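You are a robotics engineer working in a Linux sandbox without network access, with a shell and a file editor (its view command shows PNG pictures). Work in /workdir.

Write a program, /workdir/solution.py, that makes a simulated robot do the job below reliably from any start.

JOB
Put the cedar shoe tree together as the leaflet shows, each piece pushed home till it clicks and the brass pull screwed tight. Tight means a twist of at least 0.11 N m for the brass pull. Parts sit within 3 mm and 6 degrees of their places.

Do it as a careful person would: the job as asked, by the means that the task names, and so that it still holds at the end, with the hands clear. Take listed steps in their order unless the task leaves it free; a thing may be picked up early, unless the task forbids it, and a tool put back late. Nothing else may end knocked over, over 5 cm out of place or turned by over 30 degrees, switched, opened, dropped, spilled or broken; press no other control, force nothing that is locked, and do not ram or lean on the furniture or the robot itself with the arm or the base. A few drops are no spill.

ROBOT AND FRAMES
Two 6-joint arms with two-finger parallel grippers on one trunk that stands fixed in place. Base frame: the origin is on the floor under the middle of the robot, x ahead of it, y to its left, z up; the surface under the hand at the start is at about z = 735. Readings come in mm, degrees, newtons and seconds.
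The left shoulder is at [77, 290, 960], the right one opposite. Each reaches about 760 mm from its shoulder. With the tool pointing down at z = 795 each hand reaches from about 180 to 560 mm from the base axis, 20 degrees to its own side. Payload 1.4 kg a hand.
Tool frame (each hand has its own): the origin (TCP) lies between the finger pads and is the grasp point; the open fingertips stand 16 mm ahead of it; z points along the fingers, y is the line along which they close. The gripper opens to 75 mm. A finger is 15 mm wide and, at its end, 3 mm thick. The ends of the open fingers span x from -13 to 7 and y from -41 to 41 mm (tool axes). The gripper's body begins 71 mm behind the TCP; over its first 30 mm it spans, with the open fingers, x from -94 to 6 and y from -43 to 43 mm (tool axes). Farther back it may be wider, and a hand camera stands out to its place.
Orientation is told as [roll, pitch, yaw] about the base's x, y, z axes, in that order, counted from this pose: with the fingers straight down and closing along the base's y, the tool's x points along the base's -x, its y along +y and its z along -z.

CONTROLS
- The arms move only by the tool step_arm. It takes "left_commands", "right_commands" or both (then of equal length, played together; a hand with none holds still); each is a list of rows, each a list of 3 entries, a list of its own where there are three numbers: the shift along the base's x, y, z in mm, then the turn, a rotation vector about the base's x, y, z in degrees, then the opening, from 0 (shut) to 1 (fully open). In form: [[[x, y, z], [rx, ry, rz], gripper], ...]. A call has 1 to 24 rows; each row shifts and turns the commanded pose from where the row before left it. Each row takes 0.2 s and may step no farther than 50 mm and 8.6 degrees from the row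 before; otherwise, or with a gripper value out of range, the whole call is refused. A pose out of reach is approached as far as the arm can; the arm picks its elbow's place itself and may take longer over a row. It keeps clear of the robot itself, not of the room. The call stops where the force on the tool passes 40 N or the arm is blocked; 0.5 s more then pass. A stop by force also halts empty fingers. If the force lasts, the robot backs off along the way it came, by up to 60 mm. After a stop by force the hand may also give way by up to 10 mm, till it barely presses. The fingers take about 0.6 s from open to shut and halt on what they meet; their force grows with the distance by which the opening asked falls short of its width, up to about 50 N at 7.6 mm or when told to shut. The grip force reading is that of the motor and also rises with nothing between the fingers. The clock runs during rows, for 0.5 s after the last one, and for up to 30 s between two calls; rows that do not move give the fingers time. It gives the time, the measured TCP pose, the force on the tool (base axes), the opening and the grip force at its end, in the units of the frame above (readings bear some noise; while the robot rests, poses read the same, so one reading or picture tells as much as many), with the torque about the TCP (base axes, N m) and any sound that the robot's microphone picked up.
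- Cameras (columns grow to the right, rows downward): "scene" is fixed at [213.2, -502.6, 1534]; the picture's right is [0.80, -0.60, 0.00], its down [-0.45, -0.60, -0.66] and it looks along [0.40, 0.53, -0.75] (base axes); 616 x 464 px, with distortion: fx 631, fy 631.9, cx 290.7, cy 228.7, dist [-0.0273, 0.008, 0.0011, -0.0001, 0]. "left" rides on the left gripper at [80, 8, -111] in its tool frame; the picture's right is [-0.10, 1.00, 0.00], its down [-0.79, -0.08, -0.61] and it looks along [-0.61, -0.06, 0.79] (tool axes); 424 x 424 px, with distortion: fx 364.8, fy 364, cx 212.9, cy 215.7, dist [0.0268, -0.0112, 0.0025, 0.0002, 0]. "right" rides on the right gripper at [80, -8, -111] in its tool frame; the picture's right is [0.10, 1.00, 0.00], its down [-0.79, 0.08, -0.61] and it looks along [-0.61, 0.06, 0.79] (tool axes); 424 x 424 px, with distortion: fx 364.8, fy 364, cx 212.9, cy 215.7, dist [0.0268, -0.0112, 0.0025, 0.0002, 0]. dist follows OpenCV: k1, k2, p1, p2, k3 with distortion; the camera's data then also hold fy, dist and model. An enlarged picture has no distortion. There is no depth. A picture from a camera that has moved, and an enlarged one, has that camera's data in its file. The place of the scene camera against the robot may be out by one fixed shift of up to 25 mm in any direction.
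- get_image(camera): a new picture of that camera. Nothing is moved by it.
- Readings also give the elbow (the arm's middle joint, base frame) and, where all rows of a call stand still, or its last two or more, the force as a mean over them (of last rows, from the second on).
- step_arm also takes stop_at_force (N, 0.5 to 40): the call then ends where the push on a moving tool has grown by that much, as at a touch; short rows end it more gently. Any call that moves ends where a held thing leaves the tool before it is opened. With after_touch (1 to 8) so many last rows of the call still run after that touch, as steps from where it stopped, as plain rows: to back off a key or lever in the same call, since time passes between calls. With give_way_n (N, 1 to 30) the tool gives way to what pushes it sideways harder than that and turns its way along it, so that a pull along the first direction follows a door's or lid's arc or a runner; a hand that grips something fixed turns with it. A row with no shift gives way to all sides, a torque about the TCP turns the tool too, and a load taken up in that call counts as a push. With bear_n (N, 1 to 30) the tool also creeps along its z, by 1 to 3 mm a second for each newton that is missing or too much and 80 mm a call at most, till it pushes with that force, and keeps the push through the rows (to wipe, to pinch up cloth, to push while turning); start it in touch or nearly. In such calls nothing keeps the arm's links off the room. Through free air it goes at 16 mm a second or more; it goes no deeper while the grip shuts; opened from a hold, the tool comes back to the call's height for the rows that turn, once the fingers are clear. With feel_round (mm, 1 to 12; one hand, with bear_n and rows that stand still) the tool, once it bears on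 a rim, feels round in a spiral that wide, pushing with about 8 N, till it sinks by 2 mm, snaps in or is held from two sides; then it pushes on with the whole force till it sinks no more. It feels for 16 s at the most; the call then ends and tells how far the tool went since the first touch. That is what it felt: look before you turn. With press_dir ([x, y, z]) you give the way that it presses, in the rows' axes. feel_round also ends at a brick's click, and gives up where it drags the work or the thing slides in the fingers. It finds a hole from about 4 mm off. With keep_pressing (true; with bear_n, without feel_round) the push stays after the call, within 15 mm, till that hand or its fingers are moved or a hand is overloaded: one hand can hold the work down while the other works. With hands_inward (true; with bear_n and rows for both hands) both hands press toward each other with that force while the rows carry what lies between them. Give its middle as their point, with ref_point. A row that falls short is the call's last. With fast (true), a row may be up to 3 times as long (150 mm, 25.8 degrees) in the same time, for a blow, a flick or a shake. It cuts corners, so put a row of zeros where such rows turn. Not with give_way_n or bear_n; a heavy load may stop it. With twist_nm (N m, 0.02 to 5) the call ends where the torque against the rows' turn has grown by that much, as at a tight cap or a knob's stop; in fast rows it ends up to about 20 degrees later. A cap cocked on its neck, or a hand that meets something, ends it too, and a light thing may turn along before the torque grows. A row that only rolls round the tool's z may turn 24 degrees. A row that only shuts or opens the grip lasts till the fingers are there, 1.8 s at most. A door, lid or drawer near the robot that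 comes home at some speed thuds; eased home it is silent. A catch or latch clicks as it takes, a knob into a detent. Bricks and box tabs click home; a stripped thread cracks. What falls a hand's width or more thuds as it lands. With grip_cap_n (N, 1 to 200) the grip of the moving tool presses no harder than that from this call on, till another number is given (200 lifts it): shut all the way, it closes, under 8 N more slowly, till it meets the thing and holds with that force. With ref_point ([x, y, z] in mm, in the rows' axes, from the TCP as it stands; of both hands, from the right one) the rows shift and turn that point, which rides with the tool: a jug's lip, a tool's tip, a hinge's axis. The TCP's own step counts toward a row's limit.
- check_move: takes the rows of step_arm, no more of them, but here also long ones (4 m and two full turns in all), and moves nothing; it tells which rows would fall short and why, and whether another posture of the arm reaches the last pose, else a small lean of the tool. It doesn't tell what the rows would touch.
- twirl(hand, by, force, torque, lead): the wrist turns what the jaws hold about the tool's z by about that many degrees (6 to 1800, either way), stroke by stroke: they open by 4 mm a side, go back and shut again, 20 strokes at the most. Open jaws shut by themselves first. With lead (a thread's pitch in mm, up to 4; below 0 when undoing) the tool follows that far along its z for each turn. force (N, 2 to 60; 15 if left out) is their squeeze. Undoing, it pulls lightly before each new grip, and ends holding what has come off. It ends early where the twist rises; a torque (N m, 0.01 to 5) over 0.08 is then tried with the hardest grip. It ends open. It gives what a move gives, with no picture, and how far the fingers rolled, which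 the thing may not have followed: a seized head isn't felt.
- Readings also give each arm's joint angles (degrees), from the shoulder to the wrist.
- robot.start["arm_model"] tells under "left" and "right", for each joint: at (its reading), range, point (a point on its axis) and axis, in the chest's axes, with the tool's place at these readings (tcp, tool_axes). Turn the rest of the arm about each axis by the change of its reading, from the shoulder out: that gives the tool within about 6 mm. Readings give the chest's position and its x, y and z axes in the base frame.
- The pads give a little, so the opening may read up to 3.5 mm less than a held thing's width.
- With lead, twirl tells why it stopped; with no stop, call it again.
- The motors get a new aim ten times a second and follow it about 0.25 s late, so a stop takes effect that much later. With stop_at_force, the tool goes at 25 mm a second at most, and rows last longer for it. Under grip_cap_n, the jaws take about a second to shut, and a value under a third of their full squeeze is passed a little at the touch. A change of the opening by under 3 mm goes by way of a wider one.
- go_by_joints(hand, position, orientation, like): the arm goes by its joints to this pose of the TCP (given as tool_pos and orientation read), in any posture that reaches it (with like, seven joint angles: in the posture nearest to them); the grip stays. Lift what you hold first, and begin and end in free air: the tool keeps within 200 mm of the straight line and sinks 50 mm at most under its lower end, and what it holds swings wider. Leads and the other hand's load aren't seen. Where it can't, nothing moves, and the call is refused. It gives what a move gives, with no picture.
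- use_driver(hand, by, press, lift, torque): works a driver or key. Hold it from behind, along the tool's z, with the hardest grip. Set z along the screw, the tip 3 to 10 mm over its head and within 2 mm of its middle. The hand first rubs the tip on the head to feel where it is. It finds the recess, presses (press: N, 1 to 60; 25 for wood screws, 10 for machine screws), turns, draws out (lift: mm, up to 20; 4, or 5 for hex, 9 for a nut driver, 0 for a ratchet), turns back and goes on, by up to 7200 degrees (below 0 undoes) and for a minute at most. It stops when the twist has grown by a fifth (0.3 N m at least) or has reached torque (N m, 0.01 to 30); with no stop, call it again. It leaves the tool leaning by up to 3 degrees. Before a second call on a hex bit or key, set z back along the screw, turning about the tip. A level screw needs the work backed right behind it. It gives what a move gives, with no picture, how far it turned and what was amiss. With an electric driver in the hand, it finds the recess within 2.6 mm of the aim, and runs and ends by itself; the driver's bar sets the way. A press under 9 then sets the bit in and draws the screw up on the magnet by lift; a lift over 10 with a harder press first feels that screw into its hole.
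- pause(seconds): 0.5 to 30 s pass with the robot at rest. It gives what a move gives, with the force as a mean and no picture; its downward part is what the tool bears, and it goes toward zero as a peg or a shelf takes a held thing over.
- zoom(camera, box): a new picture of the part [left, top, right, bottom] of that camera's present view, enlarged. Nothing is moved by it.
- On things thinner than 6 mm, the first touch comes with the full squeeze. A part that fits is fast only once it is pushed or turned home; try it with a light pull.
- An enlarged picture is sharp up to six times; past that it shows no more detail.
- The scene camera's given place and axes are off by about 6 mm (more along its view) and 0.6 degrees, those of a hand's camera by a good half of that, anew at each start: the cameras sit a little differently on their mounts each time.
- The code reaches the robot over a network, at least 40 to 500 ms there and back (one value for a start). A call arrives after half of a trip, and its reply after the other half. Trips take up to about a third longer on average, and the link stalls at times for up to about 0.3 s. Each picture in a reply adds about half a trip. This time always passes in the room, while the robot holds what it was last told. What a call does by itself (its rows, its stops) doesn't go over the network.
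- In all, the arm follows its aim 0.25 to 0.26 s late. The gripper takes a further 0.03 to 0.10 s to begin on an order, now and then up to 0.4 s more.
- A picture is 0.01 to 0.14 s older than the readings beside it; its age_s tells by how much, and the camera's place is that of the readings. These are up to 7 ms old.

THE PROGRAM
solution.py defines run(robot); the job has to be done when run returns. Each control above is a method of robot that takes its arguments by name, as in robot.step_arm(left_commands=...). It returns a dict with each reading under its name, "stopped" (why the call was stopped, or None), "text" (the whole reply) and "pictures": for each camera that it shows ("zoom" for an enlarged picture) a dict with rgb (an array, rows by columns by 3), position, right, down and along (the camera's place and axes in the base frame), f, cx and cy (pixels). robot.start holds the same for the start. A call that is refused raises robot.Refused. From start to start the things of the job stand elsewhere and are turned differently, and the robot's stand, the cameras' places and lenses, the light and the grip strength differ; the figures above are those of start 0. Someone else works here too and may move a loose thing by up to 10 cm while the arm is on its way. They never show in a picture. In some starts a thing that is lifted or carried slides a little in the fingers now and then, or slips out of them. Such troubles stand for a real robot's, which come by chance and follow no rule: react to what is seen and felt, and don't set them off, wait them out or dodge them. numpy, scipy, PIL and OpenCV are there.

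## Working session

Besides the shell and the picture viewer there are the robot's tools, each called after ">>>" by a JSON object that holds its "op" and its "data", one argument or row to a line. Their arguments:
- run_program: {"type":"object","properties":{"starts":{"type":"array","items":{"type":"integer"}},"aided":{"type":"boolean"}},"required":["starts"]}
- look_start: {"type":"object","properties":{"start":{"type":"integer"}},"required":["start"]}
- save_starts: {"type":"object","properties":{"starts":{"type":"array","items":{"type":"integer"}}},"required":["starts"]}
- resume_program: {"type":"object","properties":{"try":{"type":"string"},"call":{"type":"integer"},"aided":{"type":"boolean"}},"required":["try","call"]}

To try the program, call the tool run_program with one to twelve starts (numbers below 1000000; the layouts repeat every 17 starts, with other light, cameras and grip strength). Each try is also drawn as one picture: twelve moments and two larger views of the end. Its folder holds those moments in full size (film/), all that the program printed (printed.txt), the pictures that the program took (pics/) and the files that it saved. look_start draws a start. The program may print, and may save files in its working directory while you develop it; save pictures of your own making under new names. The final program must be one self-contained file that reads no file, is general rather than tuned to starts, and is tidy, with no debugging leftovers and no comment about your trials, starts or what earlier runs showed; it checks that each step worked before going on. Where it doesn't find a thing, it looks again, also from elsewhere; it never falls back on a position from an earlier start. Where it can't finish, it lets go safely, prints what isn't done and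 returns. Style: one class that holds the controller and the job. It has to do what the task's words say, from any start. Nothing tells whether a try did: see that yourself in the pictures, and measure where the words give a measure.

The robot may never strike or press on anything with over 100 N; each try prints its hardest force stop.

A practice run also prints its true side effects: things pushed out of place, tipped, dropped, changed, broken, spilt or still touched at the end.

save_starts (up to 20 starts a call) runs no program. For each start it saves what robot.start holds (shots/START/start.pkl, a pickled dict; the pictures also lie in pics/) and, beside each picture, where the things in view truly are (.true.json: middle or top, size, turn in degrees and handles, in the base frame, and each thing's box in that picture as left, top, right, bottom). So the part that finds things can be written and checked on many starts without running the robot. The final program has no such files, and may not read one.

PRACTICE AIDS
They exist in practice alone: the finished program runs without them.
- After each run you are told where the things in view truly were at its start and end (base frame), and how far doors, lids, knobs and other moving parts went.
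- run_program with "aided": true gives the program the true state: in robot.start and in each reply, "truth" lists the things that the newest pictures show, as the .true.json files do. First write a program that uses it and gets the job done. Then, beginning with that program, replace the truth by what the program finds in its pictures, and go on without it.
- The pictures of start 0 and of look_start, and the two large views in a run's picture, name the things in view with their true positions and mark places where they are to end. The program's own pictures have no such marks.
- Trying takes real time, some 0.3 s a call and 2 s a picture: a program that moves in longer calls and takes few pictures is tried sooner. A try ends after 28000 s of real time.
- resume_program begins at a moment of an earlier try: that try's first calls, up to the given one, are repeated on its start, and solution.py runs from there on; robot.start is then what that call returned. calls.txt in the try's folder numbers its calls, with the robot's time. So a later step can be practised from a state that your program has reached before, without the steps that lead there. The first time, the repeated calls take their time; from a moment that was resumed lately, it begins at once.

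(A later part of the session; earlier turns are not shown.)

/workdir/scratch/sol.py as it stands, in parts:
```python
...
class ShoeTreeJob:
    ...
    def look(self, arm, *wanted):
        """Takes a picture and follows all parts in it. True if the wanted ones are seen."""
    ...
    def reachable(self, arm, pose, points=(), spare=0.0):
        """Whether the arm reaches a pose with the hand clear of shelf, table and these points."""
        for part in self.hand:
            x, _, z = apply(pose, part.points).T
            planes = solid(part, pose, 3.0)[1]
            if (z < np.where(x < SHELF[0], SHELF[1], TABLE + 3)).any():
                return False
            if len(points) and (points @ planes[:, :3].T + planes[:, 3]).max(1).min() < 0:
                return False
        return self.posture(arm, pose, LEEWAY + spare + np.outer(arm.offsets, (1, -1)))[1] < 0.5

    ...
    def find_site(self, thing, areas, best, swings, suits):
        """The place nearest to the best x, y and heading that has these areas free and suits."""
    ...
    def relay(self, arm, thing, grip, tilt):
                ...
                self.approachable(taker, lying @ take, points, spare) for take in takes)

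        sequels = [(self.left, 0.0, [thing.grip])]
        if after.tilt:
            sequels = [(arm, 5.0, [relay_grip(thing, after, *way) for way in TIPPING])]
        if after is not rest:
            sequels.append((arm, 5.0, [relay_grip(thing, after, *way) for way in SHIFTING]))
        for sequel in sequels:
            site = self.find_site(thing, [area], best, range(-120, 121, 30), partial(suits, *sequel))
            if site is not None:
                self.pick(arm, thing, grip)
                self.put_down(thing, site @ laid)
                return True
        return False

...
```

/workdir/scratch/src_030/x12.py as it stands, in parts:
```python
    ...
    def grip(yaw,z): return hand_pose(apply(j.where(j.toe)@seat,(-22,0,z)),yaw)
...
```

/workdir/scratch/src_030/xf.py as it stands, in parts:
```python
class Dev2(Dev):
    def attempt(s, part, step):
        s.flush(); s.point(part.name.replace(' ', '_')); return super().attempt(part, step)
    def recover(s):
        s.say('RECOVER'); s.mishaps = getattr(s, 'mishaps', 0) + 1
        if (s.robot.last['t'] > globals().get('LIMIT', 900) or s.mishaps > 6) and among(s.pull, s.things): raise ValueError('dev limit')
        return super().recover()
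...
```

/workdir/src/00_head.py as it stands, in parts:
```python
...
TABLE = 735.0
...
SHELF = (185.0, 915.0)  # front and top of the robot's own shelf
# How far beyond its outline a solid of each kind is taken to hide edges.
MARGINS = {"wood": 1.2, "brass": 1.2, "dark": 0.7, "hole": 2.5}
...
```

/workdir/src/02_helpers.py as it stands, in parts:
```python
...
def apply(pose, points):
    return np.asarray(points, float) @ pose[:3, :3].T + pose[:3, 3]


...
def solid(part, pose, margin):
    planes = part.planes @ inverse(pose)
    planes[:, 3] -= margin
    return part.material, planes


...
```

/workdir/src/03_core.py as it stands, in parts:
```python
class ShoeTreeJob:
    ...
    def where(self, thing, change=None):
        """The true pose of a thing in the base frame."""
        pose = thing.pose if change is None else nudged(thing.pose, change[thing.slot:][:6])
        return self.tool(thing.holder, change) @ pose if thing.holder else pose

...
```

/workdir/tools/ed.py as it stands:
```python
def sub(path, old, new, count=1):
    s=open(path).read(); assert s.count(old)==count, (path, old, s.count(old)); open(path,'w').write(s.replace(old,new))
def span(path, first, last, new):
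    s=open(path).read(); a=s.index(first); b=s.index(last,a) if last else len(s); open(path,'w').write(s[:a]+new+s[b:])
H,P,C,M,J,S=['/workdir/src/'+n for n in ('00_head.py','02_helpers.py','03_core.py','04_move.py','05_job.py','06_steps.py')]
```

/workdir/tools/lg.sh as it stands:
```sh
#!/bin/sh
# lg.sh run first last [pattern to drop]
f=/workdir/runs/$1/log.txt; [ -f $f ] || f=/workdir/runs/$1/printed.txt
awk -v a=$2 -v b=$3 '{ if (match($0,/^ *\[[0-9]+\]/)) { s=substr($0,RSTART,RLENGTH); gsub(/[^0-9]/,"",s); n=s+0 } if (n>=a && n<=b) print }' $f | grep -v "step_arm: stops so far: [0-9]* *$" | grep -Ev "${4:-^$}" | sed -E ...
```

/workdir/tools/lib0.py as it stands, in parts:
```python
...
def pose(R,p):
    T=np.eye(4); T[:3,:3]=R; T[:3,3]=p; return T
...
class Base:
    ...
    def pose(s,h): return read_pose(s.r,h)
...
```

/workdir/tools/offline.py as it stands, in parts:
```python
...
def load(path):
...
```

```bash
cd /workdir && cat scratch/t61.py; cat scratch/t13.py | head -80; python3 - <<'E'
import json,glob
for s in range(17):
    f=glob.glob(f'shots/{s}/pics/*scene*.true.json')
    if not f: print(s,'none'); continue
    d=json.load(open(f[0]))
    d=d if isinstance(d,list) else d.get('things',d)
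    for t in d:
        if 'leaf' in t['name']: print(s,{k:v for k,v in t.items() if k!='box'})
E
```

```text
import sys; sys.path.insert(0,'scratch')
from t13 import *
rng=np.random.default_rng(int(sys.argv[1])); fails=0
for k in range(int(sys.argv[2])):
    s=rng.integers(17); j=layout(s)
    j.stage(j.wing,WING_WORK); j.attach(j.wing,WING_SEAT); j.toe.grip=PAIR_GRIP
    kind=rng.integers(7)
    th,ri=[(j.heel,0),(j.heel,1),(j.heel,2),(j.heel,3),(j.pull,1),(j.pull,2),(j.tubes[1],1)][kind]
    for t,q in list(zip(j.tubes,TUBE_SEATS))+[(j.heel,HEEL_SEAT)]:
        if t is th: break
        j.stage(t,REAR_WORK); j.attach(t,q)
    rest=th.rests[ri]
    while True:
        lo,hi=((300,-100),(580,280)) if th is not j.pull else ((280,-400),(600,280))
        p=on_table(*rng.uniform(lo,hi),rng.choice(list(rest.yaws)))@rest.pose
        if np.linalg.norm(j.obstacles(th)[:,:2]-apply(p,th.middle)[:2],axis=1).min()>(25 if th is j.pull else 55): break
    th.pose=p; j.notes=[]; t0=time.time()
    try: j.ready(th)
    except Trouble as e: j.notes.append('FAIL'); fails+=1
    print(s,th.name,rest.side,rest.tilt,f(p@inverse(rest.pose)),*j.notes,round(time.time()-t0,1),flush=True)
print(fails)
__import__('sys').path.insert(0,'tools'); __import__('sys').path.insert(0,'scratch')
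import io,contextlib
with contextlib.redirect_stdout(io.StringIO()): from t2 import *
f=lambda p:None if p is None else (int(p[0,3]),int(p[1,3]),round(heading(p)))
class Dry(ShoeTreeJob):
    def pick(s,arm,thing,grip=None):
        G=s.plan_grasp(arm,thing,grip or thing.grip); s.notes.append(f'{arm.name[0]}:{thing.name.split()[0]}'+('NONE!' if G is None else str(np.round(twist(G.square,inverse(G.turn)@G.pose)[3:]).astype(int).tolist()).replace(' ','').replace('[0,0,0]','')))
        s.G=G,arm
    def put_down(s,thing,pose):
        G,arm=s.G; start=thing.pose@G.turn; thing.holder,thing.pose=arm,inverse(G.square); arm.q=s.posture(arm,start@G.square)[0]; worst=[0]
        def move(arm,*goals,**k):
            q=arm.q
            for p in paced(s.tool(arm),goals,30): q,m=joints_for(arm,p,q); worst.append(m)
        s.move=move; s.see=lambda *a:None; s.carry(thing,pose)
        if max(worst)>3: s.notes.append(f'MISS{max(worst):.0f}')
        s.lay(thing,pose); s.notes.append(str(f(pose)).replace(' ',''))
def layout(s):
    P=truth(s); j=Dry(Fake(pickle.load(open(f'shots/{s}/start.pkl','rb')))); j.notes=[]
    j.toe.pose,j.wing.pose,j.heel.pose,j.pull.pose=P['toe'],P['wing'],P['heel'],on_table(*P['pull'][:2,3],0)
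    for t,y in zip(j.tubes,(20,-20)):
        R=P['rest']; R=R if heading(R)<0 else R@frame(turn=(0,0,180)); t.pose=R@frame((0,y,18)); j.beds[t.name]=apply(t.pose,BED)
    T={}
    for c in('scene','left','right'):
        for t in json.load(open(f'shots/{s}/pics/000_{c}.true.json'))['things']: T[t['name']]=t
    for n,t in T.items():
        if n in('pin block','tie bar','knurled nut','tube rest'):
            c,z=t['centre'],t['size']; j.surveyed|=room(on_table(c[0],c[1],t['yaw']),[(-z[0]/2,z[0]/2,-z[1]/2,z[1]/2)],CELLS)<0
    return j
def dry(j):
    j.stage(j.wing,WING_WORK); j.pick(j.right,j.wing); j.attach(j.wing,WING_SEAT); j.toe.grip=PAIR_GRIP
    for t,q in list(zip(j.tubes,TUBE_SEATS))+[(j.heel,HEEL_SEAT)]:
        j.stage(t,REAR_WORK); j.ready(t); j.pick(j.left,t); j.attach(t,q)
        if j.plan_grasp(j.right,j.toe,STEADY_GRIP) is None: j.notes.append('STEADY NONE!')
if __name__=='__main__':
  for s in range(17):
    j=layout(s); t0=time.time()
    try:
        dry(j); j.stage(j.pull,REAR_WORK); j.ready(j.pull); j.pick(j.left,j.pull)
        yaws=[yaw for yaw in range(-120,51,10) if j.reachable(j.left,j.over_stud(9,yaw)@hand_pose((0,0,0),0),spare=-3)]; j.notes.append(f'{min(yaws)}..{max(yaws)}')
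    except Trouble as e: j.notes.append(str(e))
    print(s,*j.notes,round(time.time()-t0,1))
2 {'name': 'shoe tree leaflet', 'centre': [690.0, -186.0, 868.0], 'size': [420.0, 193.0, 265.0], 'yaw': -91.0, 'tilt': 0, 'foot_top_z': [735.0, 1000.0]}
13 {'name': 'shoe tree leaflet', 'centre': [735.0, -117.0, 868.0], 'size': [420.0, 193.0, 265.0], 'yaw': -93.0, 'tilt': 0, 'foot_top_z': [735.0, 1000.0]}
```

```bash
cd /workdir && python3 - <<'E'
import json,glob
for s in range(17):
    T={}
    for f in glob.glob(f'shots/{s}/pics/*.true.json'):
        for t in json.load(open(f))['things']: T[t['name']]=t
    print(s, [(n.split()[-1][:7] if 'block' not in n else n.split()[-2], [int(c) for c in t['centre'][:2]], int(t['yaw'])) for n,t in T.items() if 'tube' not in n or 'rest' in n])
E
cat runs/030_start52/result* 2>/dev/null | head; ls runs/030_start52 | grep -v '^[ov][0-9]'
```

```text
0 [('toe', [549, -99], -168), ('wing', [471, -115], -71), ('heel', [561, 118], -3), ('pull', [377, -89], -12), ('rest', [410, 33], -122), ('pin', [430, 278], 180), ('pin', [430, 330], 180), ('pin', [430, 330], -90), ('nut', [505, 325], 180), ('bar', [567, 325], -88)]
1 [('toe', [549, -149], -168), ('wing', [458, -49], -23), ('heel', [467, 130], -11), ('pull', [566, -312], -77), ('pin', [430, 332], 180), ('rest', [367, -11], -95), ('pin', [430, 280], 180), ('pin', [430, 280], -90), ('ring', [505, 335], 180), ('bar', [567, 275], -88)]
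2 [('toe', [549, -249], -168), ('wing', [442, -255], -78), ('heel', [518, 44], 18), ('pull', [443, -459], -68), ('pin', [430, 232], 180), ('pin', [430, 180], 180), ('pin', [430, 180], -90), ('rest', [479, -69], -80), ('nut', [505, 175], 180), ('bar', [567, 175], -88), ('leaflet', [690, -186], -91)]
3 [('toe', [549, -49], -168), ('wing', [513, -188], -40), ('heel', [521, 112], 4), ('pull', [392, -120], 135), ('rest', [398, 117], -64), ('pin', [430, 432], 180), ('pin', [430, 380], 180), ('pin', [430, 380], -90), ('nut', [505, 375], 180), ('bar', [567, 375], -88), ('ring', [505, 435], 180)]
4 [('toe', [549, -99], -168), ('wing', [452, -161], -59), ('heel', [444, 153], -12), ('pull', [631, -109], 40), ('pin', [430, 278], 180), ('pin', [430, 330], -90), ('ring', [505, 385], 180), ('nut', [505, 325], 180), ('rest', [545, 72], -97), ('arm', [498, 696], -93), ('bar', [567, 325], -88)]
5 [('toe', [549, -149], -168), ('wing', [474, -129], -44), ('heel', [516, 119], 22), ('pull', [450, -330], -148), ('pin', [430, 332], 180), ('rest', [391, 3], -57), ('pin', [430, 280], 180), ('pin', [430, 280], -90), ('nut', [505, 275], 180), ('ring', [505, 335], 180), ('bar', [567, 275], -88)]
6 [('toe', [499, -49], -168), ('wing', [484, -184], -12), ('heel', [517, 211], 32), ('pull', [580, 14], 82), ('pin', [380, 328], 180), ('rest', [377, 129], -128), ('pin', [380, 380], 180), ('pin', [380, 380], -90), ('nut', [455, 375], 180), ('bar', [517, 375], -88), ('ring', [455, 435], 180)]
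7 [('toe', [599, -149], -168), ('wing', [504, -201], -12), ('heel', [488, 148], -15), ('pull', [532, -291], -12), ('pin', [480, 332], 180), ('rest', [418, -4], -96), ('pin', [480, 280], 180), ('pin', [480, 280], -90), ('nut', [555, 275], 180), ('ring', [555, 335], 180), ('bar', [617, 275], -88)]
8 [('toe', [599, -249], -168), ('wing', [512, -284], -27), ('heel', [538, 35], -14), ('pull', [515, -396], 22), ('pin', [480, 232], 180), ('pin', [480, 180], -90), ('rest', [498, -109], -107), ('bar', [617, 175], -88)]
9 [('toe', [499, -99], -168), ('wing', [434, -178], -53), ('heel', [443, 183], 26), ('pull', [333, -120], 51), ('pin', [380, 278], 180), ('rest', [419, 59], -99), ('pin', [380, 330], 180), ('pin', [380, 330], -90), ('nut', [455, 325], 180), ('bar', [517, 325], -88), ('ring', [455, 385], 180)]
10 [('toe', [549, -149], -168), ('wing', [430, -150], -50), ('heel', [493, 116], -10), ('pull', [561, -300], -40), ('pin', [430, 228], 180), ('rest', [341, -57], -83), ('pin', [430, 280], 180), ('pin', [430, 280], -90), ('nut', [505, 275], 180), ('ring', [505, 335], 180), ('bar', [567, 275], -88)]
11 [('toe', [599, -199], -168), ('wing', [493, -188], -57), ('heel', [494, 106], 33), ('pull', [595, -86], 34), ('pin', [480, 282], 180), ('pin', [480, 230], 180), ('rest', [493, -14], -93), ('pin', [480, 230], -90), ('nut', [555, 225], 180), ('ring', [555, 285], 180), ('bar', [617, 225], -88)]
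12 [('toe', [549, -149], -168), ('wing', [492, -238], -47), ('heel', [558, 143], 27), ('pull', [393, -201], -79), ('pin', [430, 332], 180), ('pin', [430, 280], 180), ('pin', [430, 280], -90), ('rest', [515, 32], -59), ('ring', [505, 335], 180), ('bar', [567, 275], -88)]
13 [('toe', [549, -199], -168), ('wing', [462, -225], -17), ('heel', [480, 98], 8), ('pull', [445, -105], 64), ('pin', [430, 282], 180), ('pin', [430, 230], 180), ('rest', [524, -31], -76), ('pin', [430, 230], -90), ('nut', [505, 225], 180), ('ring', [505, 285], 180), ('leaflet', [735, -117], -93), ('bar', [567, 225], -88)]
14 [('toe', [549, -99], -168), ('wing', [440, -141], -48), ('heel', [531, 190], 25), ('pull', [514, 4], -18), ('pin', [430, 382], 180), ('rest', [418, 24], -68), ('pin', [430, 330], 180), ('pin', [430, 330], -90), ('nut', [505, 325], 180), ('ring', [505, 385], 180), ('bar', [567, 325], -88)]
15 [('toe', [549, -149], -168), ('wing', [462, -71], -41), ('heel', [575, 136], -16), ('pull', [581, -57], -134), ('pin', [430, 332], 180), ('pin', [430, 280], 180), ('rest', [356, -26], -85), ('pin', [430, 280], -90), ('nut', [505, 275], 180), ('ring', [505, 335], 180), ('bar', [567, 275], -88)]
16 [('toe', [549, -149], -168), ('wing', [448, -260], -27), ('heel', [494, 70], 15), ('pull', [666, -281], 138), ('rest', [394, -32], -74), ('pin', [430, 332], 180), ('pin', [430, 280], 180), ('pin', [430, 280], -90), ('ring', [505, 335], 180), ('bar', [567, 275], -88)]
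calls.txt
cp_brass_pull.pkl
cp_end.pkl
cp_first_tube.pkl
cp_heel_block.pkl
cp_second_tube.pkl
cp_side_wing.pkl
film
film.png
log.pkl
log.txt
pics
printed.txt
solution.py
```

```bash
cd /workdir && python3 scratch/t13.py > scratch/o1.txt 2>&1; python3 - <<'E'
import sys; sys.path.insert(0,'tools')
from ed import *
sub(M,'''        """Whether the arm reaches a pose with the hand clear of shelf, table and these points."""
        for part in self.hand:
            x, _, z = apply(pose, part.points).T
            planes = solid(part, pose, 3.0)[1]
            if (z < np.where(x < SHELF[0], SHELF[1], TABLE + 3)).any():
                return False
''','''        """Whether the arm reaches a pose with the hand clear of the room and of these points."""
        for part in self.hand:
            x, _, z = apply(pose, part.points).T
            planes = solid(part, pose, 3.0)[1]
            if (z < np.where(x < SHELF[0], SHELF[1], TABLE + 3)).any():
                return False
            if (x - LEAFLET[1] * (z - TABLE)).max() > max(LEAFLET[0], pose[0, 3] + 15):
                return False
''')
sub(H,'''# How far beyond its outline''','''LEAFLET = (580.0, 0.35)  # how near the leaflet's foot may stand, and how much it leans back
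# How far beyond its outline''')
E
python3 scratch/t13.py > scratch/o2.txt 2>&1; diff <(sed 's/ [0-9.]*$//' scratch/o1.txt) <(sed 's/ [0-9.]*$//' scratch/o2.txt); cat scratch/o2.txt
```

```text
1,2c1,2
< 0 r:toe (296,-80,-90) r:side l:first l:second l:heel[-8,0,2] r:brass (400,160,70) l:brass -120..50
< 1 r:toe (328,180,-90) r:side l:first l:second l:heel r:brass (432,100,-10) l:brass -120..50
---
> 0 r:toe (296,-80,-90) r:side l:first l:second l:heel[-5,0,-5] r:brass (400,160,70) l:brass -120..50
> 1 r:toe (328,180,-90) r:side l:first l:second l:heel r:brass (432,100,0) l:brass -120..50
5c5
< 4 r:toe (328,-80,-90) r:side l:first[-8,0,3] l:second l:heel r:brass (400,80,20) l:brass -120..50
---
> 4 r:toe (328,-80,-90) r:side l:first[-8,0,2] l:second l:heel r:brass (416,40,20) l:brass -120..50
8,9c8,9
< 7 r:toe[7,0,-3] MISS6 (312,-100,-90) r:side[3,0,12] l:first l:second l:heel[-1,0,-6] r:brass (400,120,20) l:brass -120..50
< 8 r:toe[4,0,-1] MISS7 (328,-80,-90) r:side[4,0,11] l:first[-19,0,7] l:second[-11,0,4] l:heel[-8,0,2] r:brass (432,0,20) l:brass -120..50
---
> 7 r:toe[11,0,-4] MISS6 (312,-100,-90) r:side[3,0,12] l:first l:second l:heel[-1,0,-6] r:brass (400,120,20) l:brass -120..50
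> 8 r:toe[11,0,-4] MISS7 (328,-80,-90) r:side[4,0,11] l:first[-19,0,7] l:second[-11,0,4] l:heel[-8,0,2] r:brass (432,0,20) l:brass -120..50
12c12
< 11 r:toe[7,0,-3] MISS7 (328,-80,-90) r:side l:first[-4,0,1] l:second l:heel r:brass (400,80,20) l:brass -120..50
---
> 11 r:toe[11,0,-4] MISS7 (328,-80,-90) r:side l:first[-4,0,1] l:second l:heel r:brass (400,80,30) l:brass -120..50
16c16
< 15 r:toe (328,180,-90) r:side l:first l:second l:heel[-11,1,-9] r:brass (448,60,20) l:brass -120..50
---
> 15 r:toe (328,180,-90) r:side l:first l:second l:heel[-14,1,-10] r:brass (432,100,0) l:brass -120..50
0 r:toe (296,-80,-90) r:side l:first l:second l:heel[-5,0,-5] r:brass (400,160,70) l:brass -120..50 0.9
1 r:toe (328,180,-90) r:side l:first l:second l:heel r:brass (432,100,0) l:brass -120..50 1.0
2 r:toe (328,-80,-90) r:side l:first[-4,0,1] l:second l:heel r:brass (416,20,20) l:brass -120..50 1.0
3 r:toe[4,0,-1] MISS3 (304,-100,-90) r:side l:first l:second l:heel r:brass (400,-60,40) l:brass -120..50 0.9
4 r:toe (328,-80,-90) r:side l:first[-8,0,2] l:second l:heel r:brass (416,40,20) l:brass -120..50 0.9
5 r:toe (304,180,-90) r:side l:first l:second l:heel r:brass (408,120,-10) l:brass -120..50 1.9
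6 r:toe (320,-140,-98) r:side[4,0,11] l:first[-2,0,-6] l:second[-2,0,-6] l:heel r:brass (416,0,20) l:brass -120..50 1.7
7 r:toe[11,0,-4] MISS6 (312,-100,-90) r:side[3,0,12] l:first l:second l:heel[-1,0,-6] r:brass (400,120,20) l:brass -120..50 1.0
8 r:toe[11,0,-4] MISS7 (328,-80,-90) r:side[4,0,11] l:first[-19,0,7] l:second[-11,0,4] l:heel[-8,0,2] r:brass (432,0,20) l:brass -120..50 1.7
9 r:toe (304,40,-90) r:side l:first l:second l:heel r:brass (400,-60,60) l:brass -120..50 1.0
10 r:toe (328,160,-90) r:side l:first l:second l:heel r:brass (432,20,20) l:brass -120..50 0.9
11 r:toe[11,0,-4] MISS7 (328,-80,-90) r:side l:first[-4,0,1] l:second l:heel r:brass (400,80,30) l:brass -120..50 1.1
12 r:toe (312,-80,-90) r:side l:first l:second l:heel r:brass (392,80,40) l:brass -120..50 0.9
13 r:toe (328,-80,-90) r:side[1,0,6] l:first[-8,0,3] l:second l:heel r:brass (408,60,20) l:brass -120..50 1.0
14 r:toe (296,-80,-90) r:side l:first l:second l:heel r:brass (400,140,20) l:brass -120..50 0.9
15 r:toe (328,180,-90) r:side l:first l:second l:heel[-14,1,-10] r:brass (432,100,0) l:brass -120..50 1.0
16 r:toe (320,160,-90) r:side l:first l:second l:heel r:brass (424,100,-10) l:brass -120..50 1.1
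```

```bash
cd /workdir && python3 - <<'E'
import sys; sys.path.insert(0,'tools')
from ed import *
sub(M,'''            if (x - LEAFLET[1] * (z - TABLE)).max() > max(LEAFLET[0], pose[0, 3] + 15):
''','''            if pose[0, 2] < -0.3 and (x - LEAFLET[1] * (z - TABLE)).max() > LEAFLET[0]:
''')
sub(H,'''LEAFLET = (580.0, 0.35)  # how near the leaflet's foot may stand, and how much it leans back
''','''LEAFLET = (590.0, 0.35)  # foot and slope of the leaflet, for a hand that leans toward it
''')
sub(J,'''            site = self.find_site(thing, [area], best, range(-120, 121, 30), partial(suits, *sequel))
''','''            site = self.find_site(thing, [area], best, range(-120, 121, 30),
                                  partial(suits, *sequel))
''')
E
python3 scratch/t13.py > scratch/o2.txt 2>&1; diff <(sed 's/ [0-9.]*$//' scratch/o1.txt) <(sed 's/ [0-9.]*$//' scratch/o2.txt); awk 'length>100' scratch/sol.py; python3 scratch/t61.py 1 50 | tail -52
```

```text
8 heel block -90 94 (531, 55, -132) l:heel (352,120,-42) 0.8
9 heel block 0 0 (392, 199, 36) 0.0
5 heel block 0 0 (574, 265, 24) 0.0
12 heel block 90 94 (377, -38, -168) r:heel (368,60,-108) 0.4
5 second tube 0 0 (556, -84, -54) l:second (400,-180,-54) 1.1
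8 second tube 0 0 (317, 143, -102) 0.0
13 brass pull 0 180 (469, -223, 0) r:brass (408,60,160) r:brass (392,-40,-50) r:brass (432,60,-20) 8.9
5 brass pull 0 180 (443, -52, 0) r:brass (400,-160,100) r:brass (472,100,-20) 5.3
16 brass pull 0 180 (498, 135, 0) l:brass (472,120,-130) r:brass (400,-280,80) r:brass (424,100,80) 10.7
14 heel block 0 90 (539, 227, 24) l:heel (344,140,54) l:heel (360,120,-66) 2.6
14 second tube 0 0 (569, -42, -174) 0.3
8 heel block 90 94 (418, 124, -48) l:heel (400,40,-48) 0.4
15 heel block 0 0 (488, 249, -24) 0.0
14 heel block -90 94 (317, 213, -72) FAIL 0.0
7 heel block 0 90 (329, 140, 144) l:heel (400,120,114) l:heel (368,160,54) 1.0
13 heel block 90 94 (503, 148, 48) l:heel (360,80,-42) 1.7
7 second tube 0 0 (395, 106, -24) 0.0
3 brass pull 0 180 (357, -225, 0) l:brass MISS41 (280,160,-100) l:brass (424,-20,20) 4.3
16 heel block 90 94 (417, 152, 132) r:heel (432,60,-108) 4.1
9 heel block -90 94 (464, 219, -120) l:heel (448,-80,-30) 4.2
12 brass pull 0 74 (423, -149, 120) r:brass (432,-120,120) r:brass (400,100,120) 1.8
2 heel block 0 0 (387, 119, 108) r:heel (400,80,48) 4.1
2 second tube 0 0 (516, 200, -54) 0.0
12 brass pull 0 74 (440, -347, 20) r:brass (400,-200,-70) r:brass (416,-20,-40) 4.8
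8 heel block -90 94 (519, 12, -48) r:heel (368,40,-138) 1.2
13 brass pull 0 180 (327, 256, 0) r:brass (400,-240,100) r:brass (432,60,-20) 1.2
8 heel block -90 94 (382, 221, 144) r:heel (400,-240,24) r:heel (440,40,55) 2.6
13 heel block 0 0 (364, 219, 132) l:heel (384,20,-138) 1.3
9 heel block 90 94 (572, 137, -72) FAIL 6.9
11 brass pull 0 74 (581, -263, 0) r:brass (392,-220,-60) r:brass (408,80,-30) 2.5
16 brass pull 0 74 (401, -140, -120) r:brass (432,100,120) 5.1
8 heel block 0 0 (438, 269, 0) 0.0
13 heel block 0 90 (384, 279, 132) l:heel (408,20,-108) 0.9
4 heel block 0 90 (469, 206, -60) l:heel (400,100,60) l:heel (400,60,-60) 2.8
12 brass pull 0 74 (396, 117, 140) l:brass (400,80,140) l:brass (400,-40,-130) 1.1
0 heel block 0 0 (408, 200, -168) l:heel (352,180,72) 5.4
9 brass pull 0 74 (555, 98, 20) l:brass (344,180,50) l:brass (432,180,50) 14.2
10 heel block 0 90 (519, -4, 96) l:heel (472,40,36) 1.3
9 heel block 0 0 (569, 105, -168) l:heel (472,140,-108) 6.2
13 heel block 0 0 (352, 156, 156) l:heel (400,100,66) 1.1
9 brass pull 0 74 (584, -295, 40) r:brass (392,-80,-50) r:brass (400,-60,70) 3.0
11 heel block -90 94 (340, 172, -12) r:heel (328,80,-132) 2.7
4 heel block -90 94 (353, 104, 108) r:heel (440,0,48) r:heel (456,0,49) 2.4
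7 second tube 0 0 (567, 202, -12) 0.0
5 brass pull 0 74 (550, 238, -60) l:brass (416,100,60) l:brass (456,100,30) 4.2
0 heel block 0 0 (507, 147, 12) 0.0
10 heel block -90 94 (531, -76, 96) r:heel (400,-160,36) r:heel (448,80,67) 1.8
1 heel block -90 94 (510, 28, -24) r:heel (400,-140,6) 0.4
16 heel block 0 0 (559, 136, -12) 0.0
1 heel block 0 90 (476, 134, 36) r:heel (400,-220,96) l:heel (440,120,66) 7.4
2
```

```bash
cd /workdir && tools/lg.sh 030_start52 235 262; echo; tools/lg.sh 029_start35 215 240; sed -n '250,256p' runs/030_start52/calls.txt | cut -c1-150;  sed -n '230,235p' runs/029_start35/calls.txt | cut -c1-150
```

```text
[235] gap right 39.7 -> 39.6 force 0.1
[236] move right to [441.3 27. 812.5] miss [0.7 1.3 -0.1 -0. -0. -0.1]
[237] move right to [403.9 34.9 831.3] miss [0.2 1. 0.7 -0. -0.1 0.2]
[238] track right brass pull: True q=[1.0] shown=1.00 n=70 [-1.2 1.7 2.6 0.1 -0.3 0.2] 
[238] PICK left brass pull
[239] move right to [283.6 -390. 940.9] miss [0.3 0.1 1.4 -0.2 -0.1 -0.3]
[241] move left to [472.4 45.8 854.] miss [0.1 -1.2 1.8 -0.2 -0.5 -0.2]
[242] track left brass pull: True q=[1.0] shown=1.00 n=64 [-0.2 -4.1 2.8 -0.2 -0.3 -0.4] 
[243] move left to [472.4 20.3 804.] miss [-1.2 1.4 -2. 0.2 0.2 0.]
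[244] track left brass pull: True q=[1.0] shown=1.00 n=67 [2. 0.3 0.9 -0.2 -0. -0.1] 
[245] move left to [472.9 20. 799.] miss [-0.1 1.2 -0.6 0.1 0.2 0.1]
[246] move left to [472.9 20. 759.] miss [-1. -0. 1.2 0.2 0.4 0.]
[247] move left to [472.9 20. 759.] miss [-0.2 1.3 -1.6 0.2 0.2 0.1]
[248] move left to [472.9 20. 759.] miss [1.1 -3.2 2.9 -0.4 -0.4 -0.2]
[249] gap left 0 -> 23.5 force 33.3
[250] track left brass pull held: True q=[1.0] shown=0.68 n=47 [1.1 0.1 0.7 -0. -0. -0.] 
[250] IKMISS 3.1 [-1. 8.2 126.6 44.8 90.4 49.]
 [251] step_arm: stopped in row 9 (left hand): the held thing left the tool
Trouble with the brass pull: the brass pull has slipped out of the fingers.
[251] RECOVER
[252] move left to [283.6 390. 940.9] miss [-1.3 2.8 -2.2 -0.3 0.5 -0.4]
[253] move left to [303.5 126.5 992.] miss [0.7 -1. -2.4 -0.1 0.3 0.3]
[254] track left toe block: True q=[1.0] shown=0.09 n=51 [1.9 -0.7 -0.2 -0.1 -0.2 0.5] vs truth [-3.3 5.1 0.] 
[255] move left to [283.6 390. 940.9] miss [-0.1 0.5 -1.8 0.1 -0.1 -0.1]
[256] move right to [342.1 -221.4 984.9] miss [-0.5 -0.7 0.1 0.1 0.7 -0.3]
[257] track right toe block: None q=[0.0] shown=0.00 n=0 
[257] detect right toe block: False 
[258] move left to [318.3 157.9 986.8] miss [-1.2 -0.1 -0.6 -0. 0.4 0.1]
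[259] track left toe block: True q=[1.0] shown=0.14 n=75 [-1.4 -0.3 -0. -0.1 0.1 -0.2] vs truth [-3.3 5.2 0.] 
[260] move left to [283.6 390. 940.9] miss [1.1 0.5 0.3 -0. -0.1 -0.]
[261] move right to [342.4 -367.3 982.] miss [0. -1.3 0.5 -0.2 -0.2 -0.2]
[262] track right toe block: None q=[0.0] shown=0.00 n=0 
[262] detect right toe block: False 

[215] gap left 23.8 -> 23.8 force 0.2
[216] move left to [320.4 247.7 836.2] miss [1.1 0.2 1.5 -0.2 -0.3 -0.3]
[217] move left to [321.2 283.5 861.8] miss [0.7 -0.7 0. 0.1 -0.4 -0.3]
[218] move right to [320.5 78.9 818.3] miss [0.1 -1.4 -1.6 0.1 0.2 -0.]
[219] move right to [283.6 -390. 940.9] miss [0.3 0.7 0. 0.2 -0.1 -0.1]
[219] CHECKPOINT heel_block t 382.8
[219] PICK left heel block
[220] move left to [482.5 169.8 850.4] miss [0.7 -0.9 -0. -0. 0. 0.2]
[221] track left toe block: True q=[0.99] shown=0.31 n=141 [1.1 -0. -1.9 -0.1 -0.1 -0.1] vs truth [-3.8 5.3 0.] 
[221] track left heel block: True q=[0.93] shown=1.00 n=199 [0.1 0.1 0.1 0.1 -0. -0.3] vs truth [-3. 8.8 0.] 
[222] move left to [465.2 143.3 821.3] miss [-2.5 -0.1 -0.5 0.2 0.3 0.1]
[224] track left toe block: True q=[0.99] shown=0.17 n=93 [0.5 1. 0. 0.1 -0.1 0.1] vs truth [-3.8 5.1 0.] 
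[224] track left heel block: True q=[0.93] shown=1.00 n=203 [-0.3 -0.2 -0.1 -0. -0.1 0.1] vs truth [-3.2 8.9 0.] 
[225] move left to [464.5 142.5 816.4] miss [-1.9 -1.1 0. 0.3 0.2 -0.1]
[226] move left to [458.3 132.9 762.7] miss [0.3 0.5 0.7 -0.1 0.1 -0.1]
[227] gap left 0 -> 51.0 force 35.1
[229] track left heel block held: True q=[0.69, 0.71] shown=0.96 n=189 [2.5 -0.3 0.9 -0.1 -0.5 0.1] vs truth [-2.8 8.4 0.2] 
 [230] step_arm: stopped in row 9 (left hand): the held thing left the tool
Trouble with the heel block: the heel block has slipped out of the fingers.
[230] RECOVER
[231] move left to [283.6 390. 940.9] miss [2.5 -0.4 1.8 0.8 -0.4 -0.1]
[232] move left to [312.3 184.3 969.5] miss [0.1 -1.5 -2.4 -0.1 0.3 0.1]
[233] track left toe block: True q=[1.0] shown=0.84 n=254 [-2.4 -0.4 3.7 0.3 0.1 0.1] vs truth [-4. 5.1 0.] 
[234] move left to [283.6 390. 940.9] miss [-1.7 0.5 -0.9 -0.2 0.4 -0.2]
[235] move right to [342.2 -221.3 984.9] miss [-0.7 -0.9 1.3 0. 0.1 -0.2]
[236] track right toe block: None q=[0.0] shown=0.00 n=0 
[236] detect right toe block: False 
[237] move left to [318.4 157.8 986.7] miss [0.5 -1.3 0. 0. -0.1 0.]
[238] track left toe block: True q=[1.0] shown=0.23 n=83 [0.3 1.6 0.5 0.1 -0.1 0.3] vs truth [-4. 5.1 0.] 
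[239] move left to [283.6 390. 940.9] miss [0.4 0.5 0.2 0.1 -0.2 -0.1]
[240] move right to [342.6 -367.3 982.] miss [-0.4 0.3 -0.9 -0.4 0.1 -0.3]
250 436.3 s get_image
251 438.8 s step_arm
252 444.3 s step_arm
253 447.5 s step_arm
254 447.6 s get_image
255 451.3 s step_arm
256 454.2 s step_arm
230 398.1 s step_arm
231 403.7 s step_arm
232 406.6 s step_arm
233 406.9 s get_image
234 410.4 s step_arm
235 413.4 s step_arm
```

```bash
cd /workdir && cat > tools/mkcp.py <<'E'
"""mkcp.py run N -> scratch/cp_<run>.pkl : the state before picture N, to resume at call N-1"""
import sys; sys.path.insert(0,'tools')
from offline import *
run,n=sys.argv[1],int(sys.argv[2])
job,arm,rgb=load(f'runs/{run}/v{n:03d}.pkl')
d={k:v for k,v in job.__dict__.items() if k not in('robot','view')}
pickle.dump((n-1,d),open(f'scratch/cp_{run}.pkl','wb')); print([(t.name,t.pose is not None,t.last) for t in job.things])
E
python3 tools/mkcp.py 030_start52 254; python3 tools/mkcp.py 029_start35 233
cat > src/xr.py <<'E'
RESUME='/workdir/scratch/cp_030_start52.pkl'; LIMIT=1400
def experiment(j):
    j.__class__ = Dev2; j.mishaps = 0
    j.look(j.left, j.pull); print(j.attempt(j.pull, j.fit_pull)); j.recover()
E
tools/build.sh src/dev.py src/xf.py src/xr.py
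```

```text
[('toe block', True, array([ 523.4, -161.4])), ('brass pull', False, array([454.8,  18.8]))]
[('toe block', True, None), ('heel block', False, array([395.9, 146. ])), ('brass pull', True, None)]
```

>>> {"op": "resume_program", "data": {
  "try": "030_start52",
  "call": 253,
  "aided": true
}}

```text
start 52: the program ran to its end; ended at 469 s after 12 calls; force stops 0; side effects: wt knob is still touched; picture: runs/031_start52/film.png
truly, at the start (base frame, mm): cedar toe block middle [549.0, -149.0, 761.0], turned -168.0 degrees; cedar side wing middle [458.0, -49.0, 759.0], turned -23.0 degrees; brass tube middle [347.0, -9.0, 753.0], turned 175.0 degrees; brass tube middle [387.0, -12.0, 753.0], turned 175.0 degrees; cedar heel block middle [467.0, 130.0, 760.0], turned -11.0 degrees; brass pull middle [566.0, -312.0, 749.0], turned -77.0 degrees; tube rest middle [367.0, -11.0, 744.0], turned -95.0 degrees; pivot pin middle [430.0, 228.0, 759.0], turned 180.0 degrees; last pin middle [430.0, 280.0, 773.0], turned 180.0 degrees; pin block middle [430.0, 280.0, 749.0], turned -90.0 degrees; knurled nut middle [505.0, 275.0, 744.0], turned 180.0 degrees; height ring middle [505.0, 335.0, 741.0], turned 180.0 degrees; shoe tree leaflet middle [743.0, -60.0, 868.0], turned -79.0 degrees; tie bar middle [567.0, 275.0, 740.0], turned -88.0 degrees
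truly, at the end (base frame, mm): cedar toe block middle [328.0, 117.0, 761.0], turned -21.0 degrees; cedar side wing middle [287.0, 124.0, 759.0], turned 45.0 degrees; brass tube middle [319.0, 211.0, 771.0], turned 179.0 degrees; brass tube middle [319.0, 211.0, 749.0], turned 179.0 degrees; cedar heel block middle [316.0, 276.0, 760.0], turned -174.0 degrees; brass pull middle [422.0, 1.0, 750.0], turned -57.0 degrees; tube rest middle [362.0, -10.0, 744.0], turned -94.0 degrees; pivot pin middle [430.0, 332.0, 759.0], turned 180.0 degrees; pivot pin middle [430.0, 228.0, 759.0], turned 180.0 degrees; last pin middle [430.0, 280.0, 773.0], turned 180.0 degrees; pin block middle [430.0, 280.0, 749.0], turned -90.0 degrees; height ring middle [505.0, 335.0, 741.0], turned 180.0 degrees; knurled nut middle [505.0, 275.0, 744.0], turned 180.0 degrees; tie bar middle [567.0, 275.0, 740.0], turned -88.0 degrees; shoe tree leaflet middle [743.0, -60.0, 868.0], turned -79.0 degrees; clamp arm middle [498.0, 646.0, 748.0], turned -93.0 degrees
TypeError: can't multiply sequence by non-int of type 'numpy.bool'
[265] CHECKPOINT end t 469.1
```

```bash
cd /workdir && tail -45 runs/031_start52/log.txt | cut -c1-170
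```

```text
[257] move right to [466.5 -65.9 806.8] miss [ 0.9 -2.5  0.4 -0.1  0.3 -0.2]
[258] track right toe block: True q=[0.88] shown=0.97 n=138 [-1.9  1.8  4.9 -0.3  1.1 -0.9] vs truth [-3.9  4.9  0. ] 
[258] track right brass pull: True q=[0.96] shown=1.00 n=70 [-0.3  0.6 -0.6 -0.5  0.3 -0. ] 
[259] move right to [439.4 -21.8 786.2] miss [-0.2  0.6  0.2  0.1  0.1 -0. ]
[260] track right brass pull: True q=[0.93] shown=1.00 n=78 [-1.7  1.  -0.7 -0.7 -0.2 -0.1] 
[261] move right to [437.6 -19.  782.1] miss [-1.4 -0.8 -3.3 -0.   0.5 -0.4]
[262] move right to [424.1   4.8 752.4] miss [ 1.6  1.4  3.7  0.3 -0.3  0.2]
[263] move right to [424.1   4.8 752.4] miss [0.2 1.  0.3 0.1 0.  0. ]
[264] move right to [424.1   4.8 752.4] miss [ 1.1  0.4  0.4  0.1 -0.  -0.2]
[265] gap right 0 -> 23.7 force 31.4
Traceback (most recent call last):
  File "solution.py", line 1712, in run
    try: experiment(job)
         ~~~~~~~~~~^^^^^
  File "solution.py", line 1748, in experiment
    j.look(j.left, j.pull); print(j.attempt(j.pull, j.fit_pull)); j.recover()
                                  ~~~~~~~~~^^^^^^^^^^^^^^^^^^^^
  File "solution.py", line 1725, in attempt
    s.flush(); s.point(part.name.replace(' ', '_')); return super().attempt(part, step)
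                                                            ~~~~~~~~~~~~~~~^^^^^^^^^^^^
  File "solution.py", line 1594, in attempt
    step()
    ~~~~^^
  File "solution.py", line 1529, in fit_pull
    self.ready(pull)
    ~~~~~~~~~~^^^^^^
  File "solution.py", line 1275, in ready
    if not any(self.relay(arm, thing, relay_grip(thing, rest, *way), tilt)
           ~~~^^^^^^^^^^^^^^^^^^^^^^^^^^^^^^^^^^^^^^^^^^^^^^^^^^^^^^^^^^^^
  File "solution.py", line 1275, in <genexpr>
    if not any(self.relay(arm, thing, relay_grip(thing, rest, *way), tilt)
               ~~~~~~~~~~^^^^^^^^^^^^^^^^^^^^^^^^^^^^^^^^^^^^^^^^^^^^^^^^^
  File "solution.py", line 1262, in relay
    self.pick(arm, thing, grip)
    ~~~~~~~~~^^^^^^^^^^^^^^^^^^
  File "solution.py", line 1731, in pick
    s.say('PICK', arm.name, thing.name); return super().pick(arm, thing, grip)
                                                ~~~~~~~~~~~~^^^^^^^^^^^^^^^^^^
  File "solution.py", line 1120, in pick
    for skew in ([0, 0] if thing.spin else [0, 0.5, 1]) * (abs(arm.gap - grip.width) < 5):
                ~~~~~~~~~~~~~~~~~~~~~~~~~~~~~~~~~~~~~~~~^~~~~~~~~~~~~~~~~~~~~~~~~~~~~~~~~
TypeError: can't multiply sequence by non-int of type 'numpy.bool'
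[265] CHECKPOINT end t 469.1
```

```bash
cd /workdir && python3 - <<'E'
import sys; sys.path.insert(0,'tools')
from ed import *
sub(J,'''        for skew in ([0, 0] if thing.spin else [0, 0.5, 1]) * (abs(arm.gap - grip.width) < 5):
''','''        skews = [0, 0] if thing.spin else [0, 0.5, 1]
        for skew in skews if abs(arm.gap - grip.width) < 5 else []:
''')
E
tools/build.sh src/dev.py src/xf.py src/xr.py
```

```text
(no output)
```

>>> {"op": "resume_program", "data": {
  "try": "030_start52",
  "call": 253,
  "aided": true
}}

```text
start 52: the program ran to its end; ended at 974 s after 253 calls; force stops 0; side effects: none; picture: runs/032_start52/film.png
truly, at the start (base frame, mm): cedar toe block middle [549.0, -149.0, 761.0], turned -168.0 degrees; cedar side wing middle [458.0, -49.0, 759.0], turned -23.0 degrees; brass tube middle [347.0, -9.0, 753.0], turned 175.0 degrees; brass tube middle [387.0, -12.0, 753.0], turned 175.0 degrees; cedar heel block middle [467.0, 130.0, 760.0], turned -11.0 degrees; brass pull middle [566.0, -312.0, 749.0], turned -77.0 degrees; tube rest middle [367.0, -11.0, 744.0], turned -95.0 degrees; pivot pin middle [430.0, 228.0, 759.0], turned 180.0 degrees; last pin middle [430.0, 280.0, 773.0], turned 180.0 degrees; pin block middle [430.0, 280.0, 749.0], turned -90.0 degrees; knurled nut middle [505.0, 275.0, 744.0], turned 180.0 degrees; height ring middle [505.0, 335.0, 741.0], turned 180.0 degrees; shoe tree leaflet middle [743.0, -60.0, 868.0], turned -79.0 degrees; tie bar middle [567.0, 275.0, 740.0], turned -88.0 degrees
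truly, at the end (base frame, mm): cedar toe block middle [305.0, 434.0, 761.0], turned 176.0 degrees; cedar side wing middle [347.0, 428.0, 759.0], turned -140.0 degrees; brass tube middle [318.0, 340.0, 771.0], turned 1.0 degrees; brass tube middle [318.0, 340.0, 749.0], turned 1.0 degrees; cedar heel block middle [322.0, 275.0, 760.0], turned 2.0 degrees; brass pull middle [322.0, 282.0, 800.0], turned 66.0 degrees; pivot pin middle [430.0, 332.0, 759.0], turned 180.0 degrees; last pin middle [430.0, 280.0, 773.0], turned 180.0 degrees; pin block middle [430.0, 280.0, 749.0], turned -90.0 degrees; pivot pin middle [430.0, 228.0, 759.0], turned 180.0 degrees; height ring middle [505.0, 335.0, 741.0], turned 180.0 degrees; knurled nut middle [505.0, 275.0, 744.0], turned 180.0 degrees; tie bar middle [567.0, 275.0, 740.0], turned -88.0 degrees; clamp arm middle [498.0, 646.0, 748.0], turned -93.0 degrees; tube rest middle [362.0, -10.0, 744.0], turned -94.0 degrees
Trouble with the brass pull: the toe block is not where it should be.
Trouble with the brass pull: the toe block is out of reach.
Trouble with the brass pull: the toe block is out of reach.
Trouble with the brass pull: the toe block is out of reach.
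Trouble with the brass pull: the toe block is out of reach.
Trouble with the brass pull: the toe block is out of reach.
Trouble with the brass pull: the toe block is out of reach.
RuntimeError: the toe block is out of reach
    if (s.robot.last['t'] > globals().get('LIMIT', 900) or s.mishaps > 6) and among(s.pull, s.things): raise V
ValueError: dev limit
[506] CHECKPOINT end t 974.4
```

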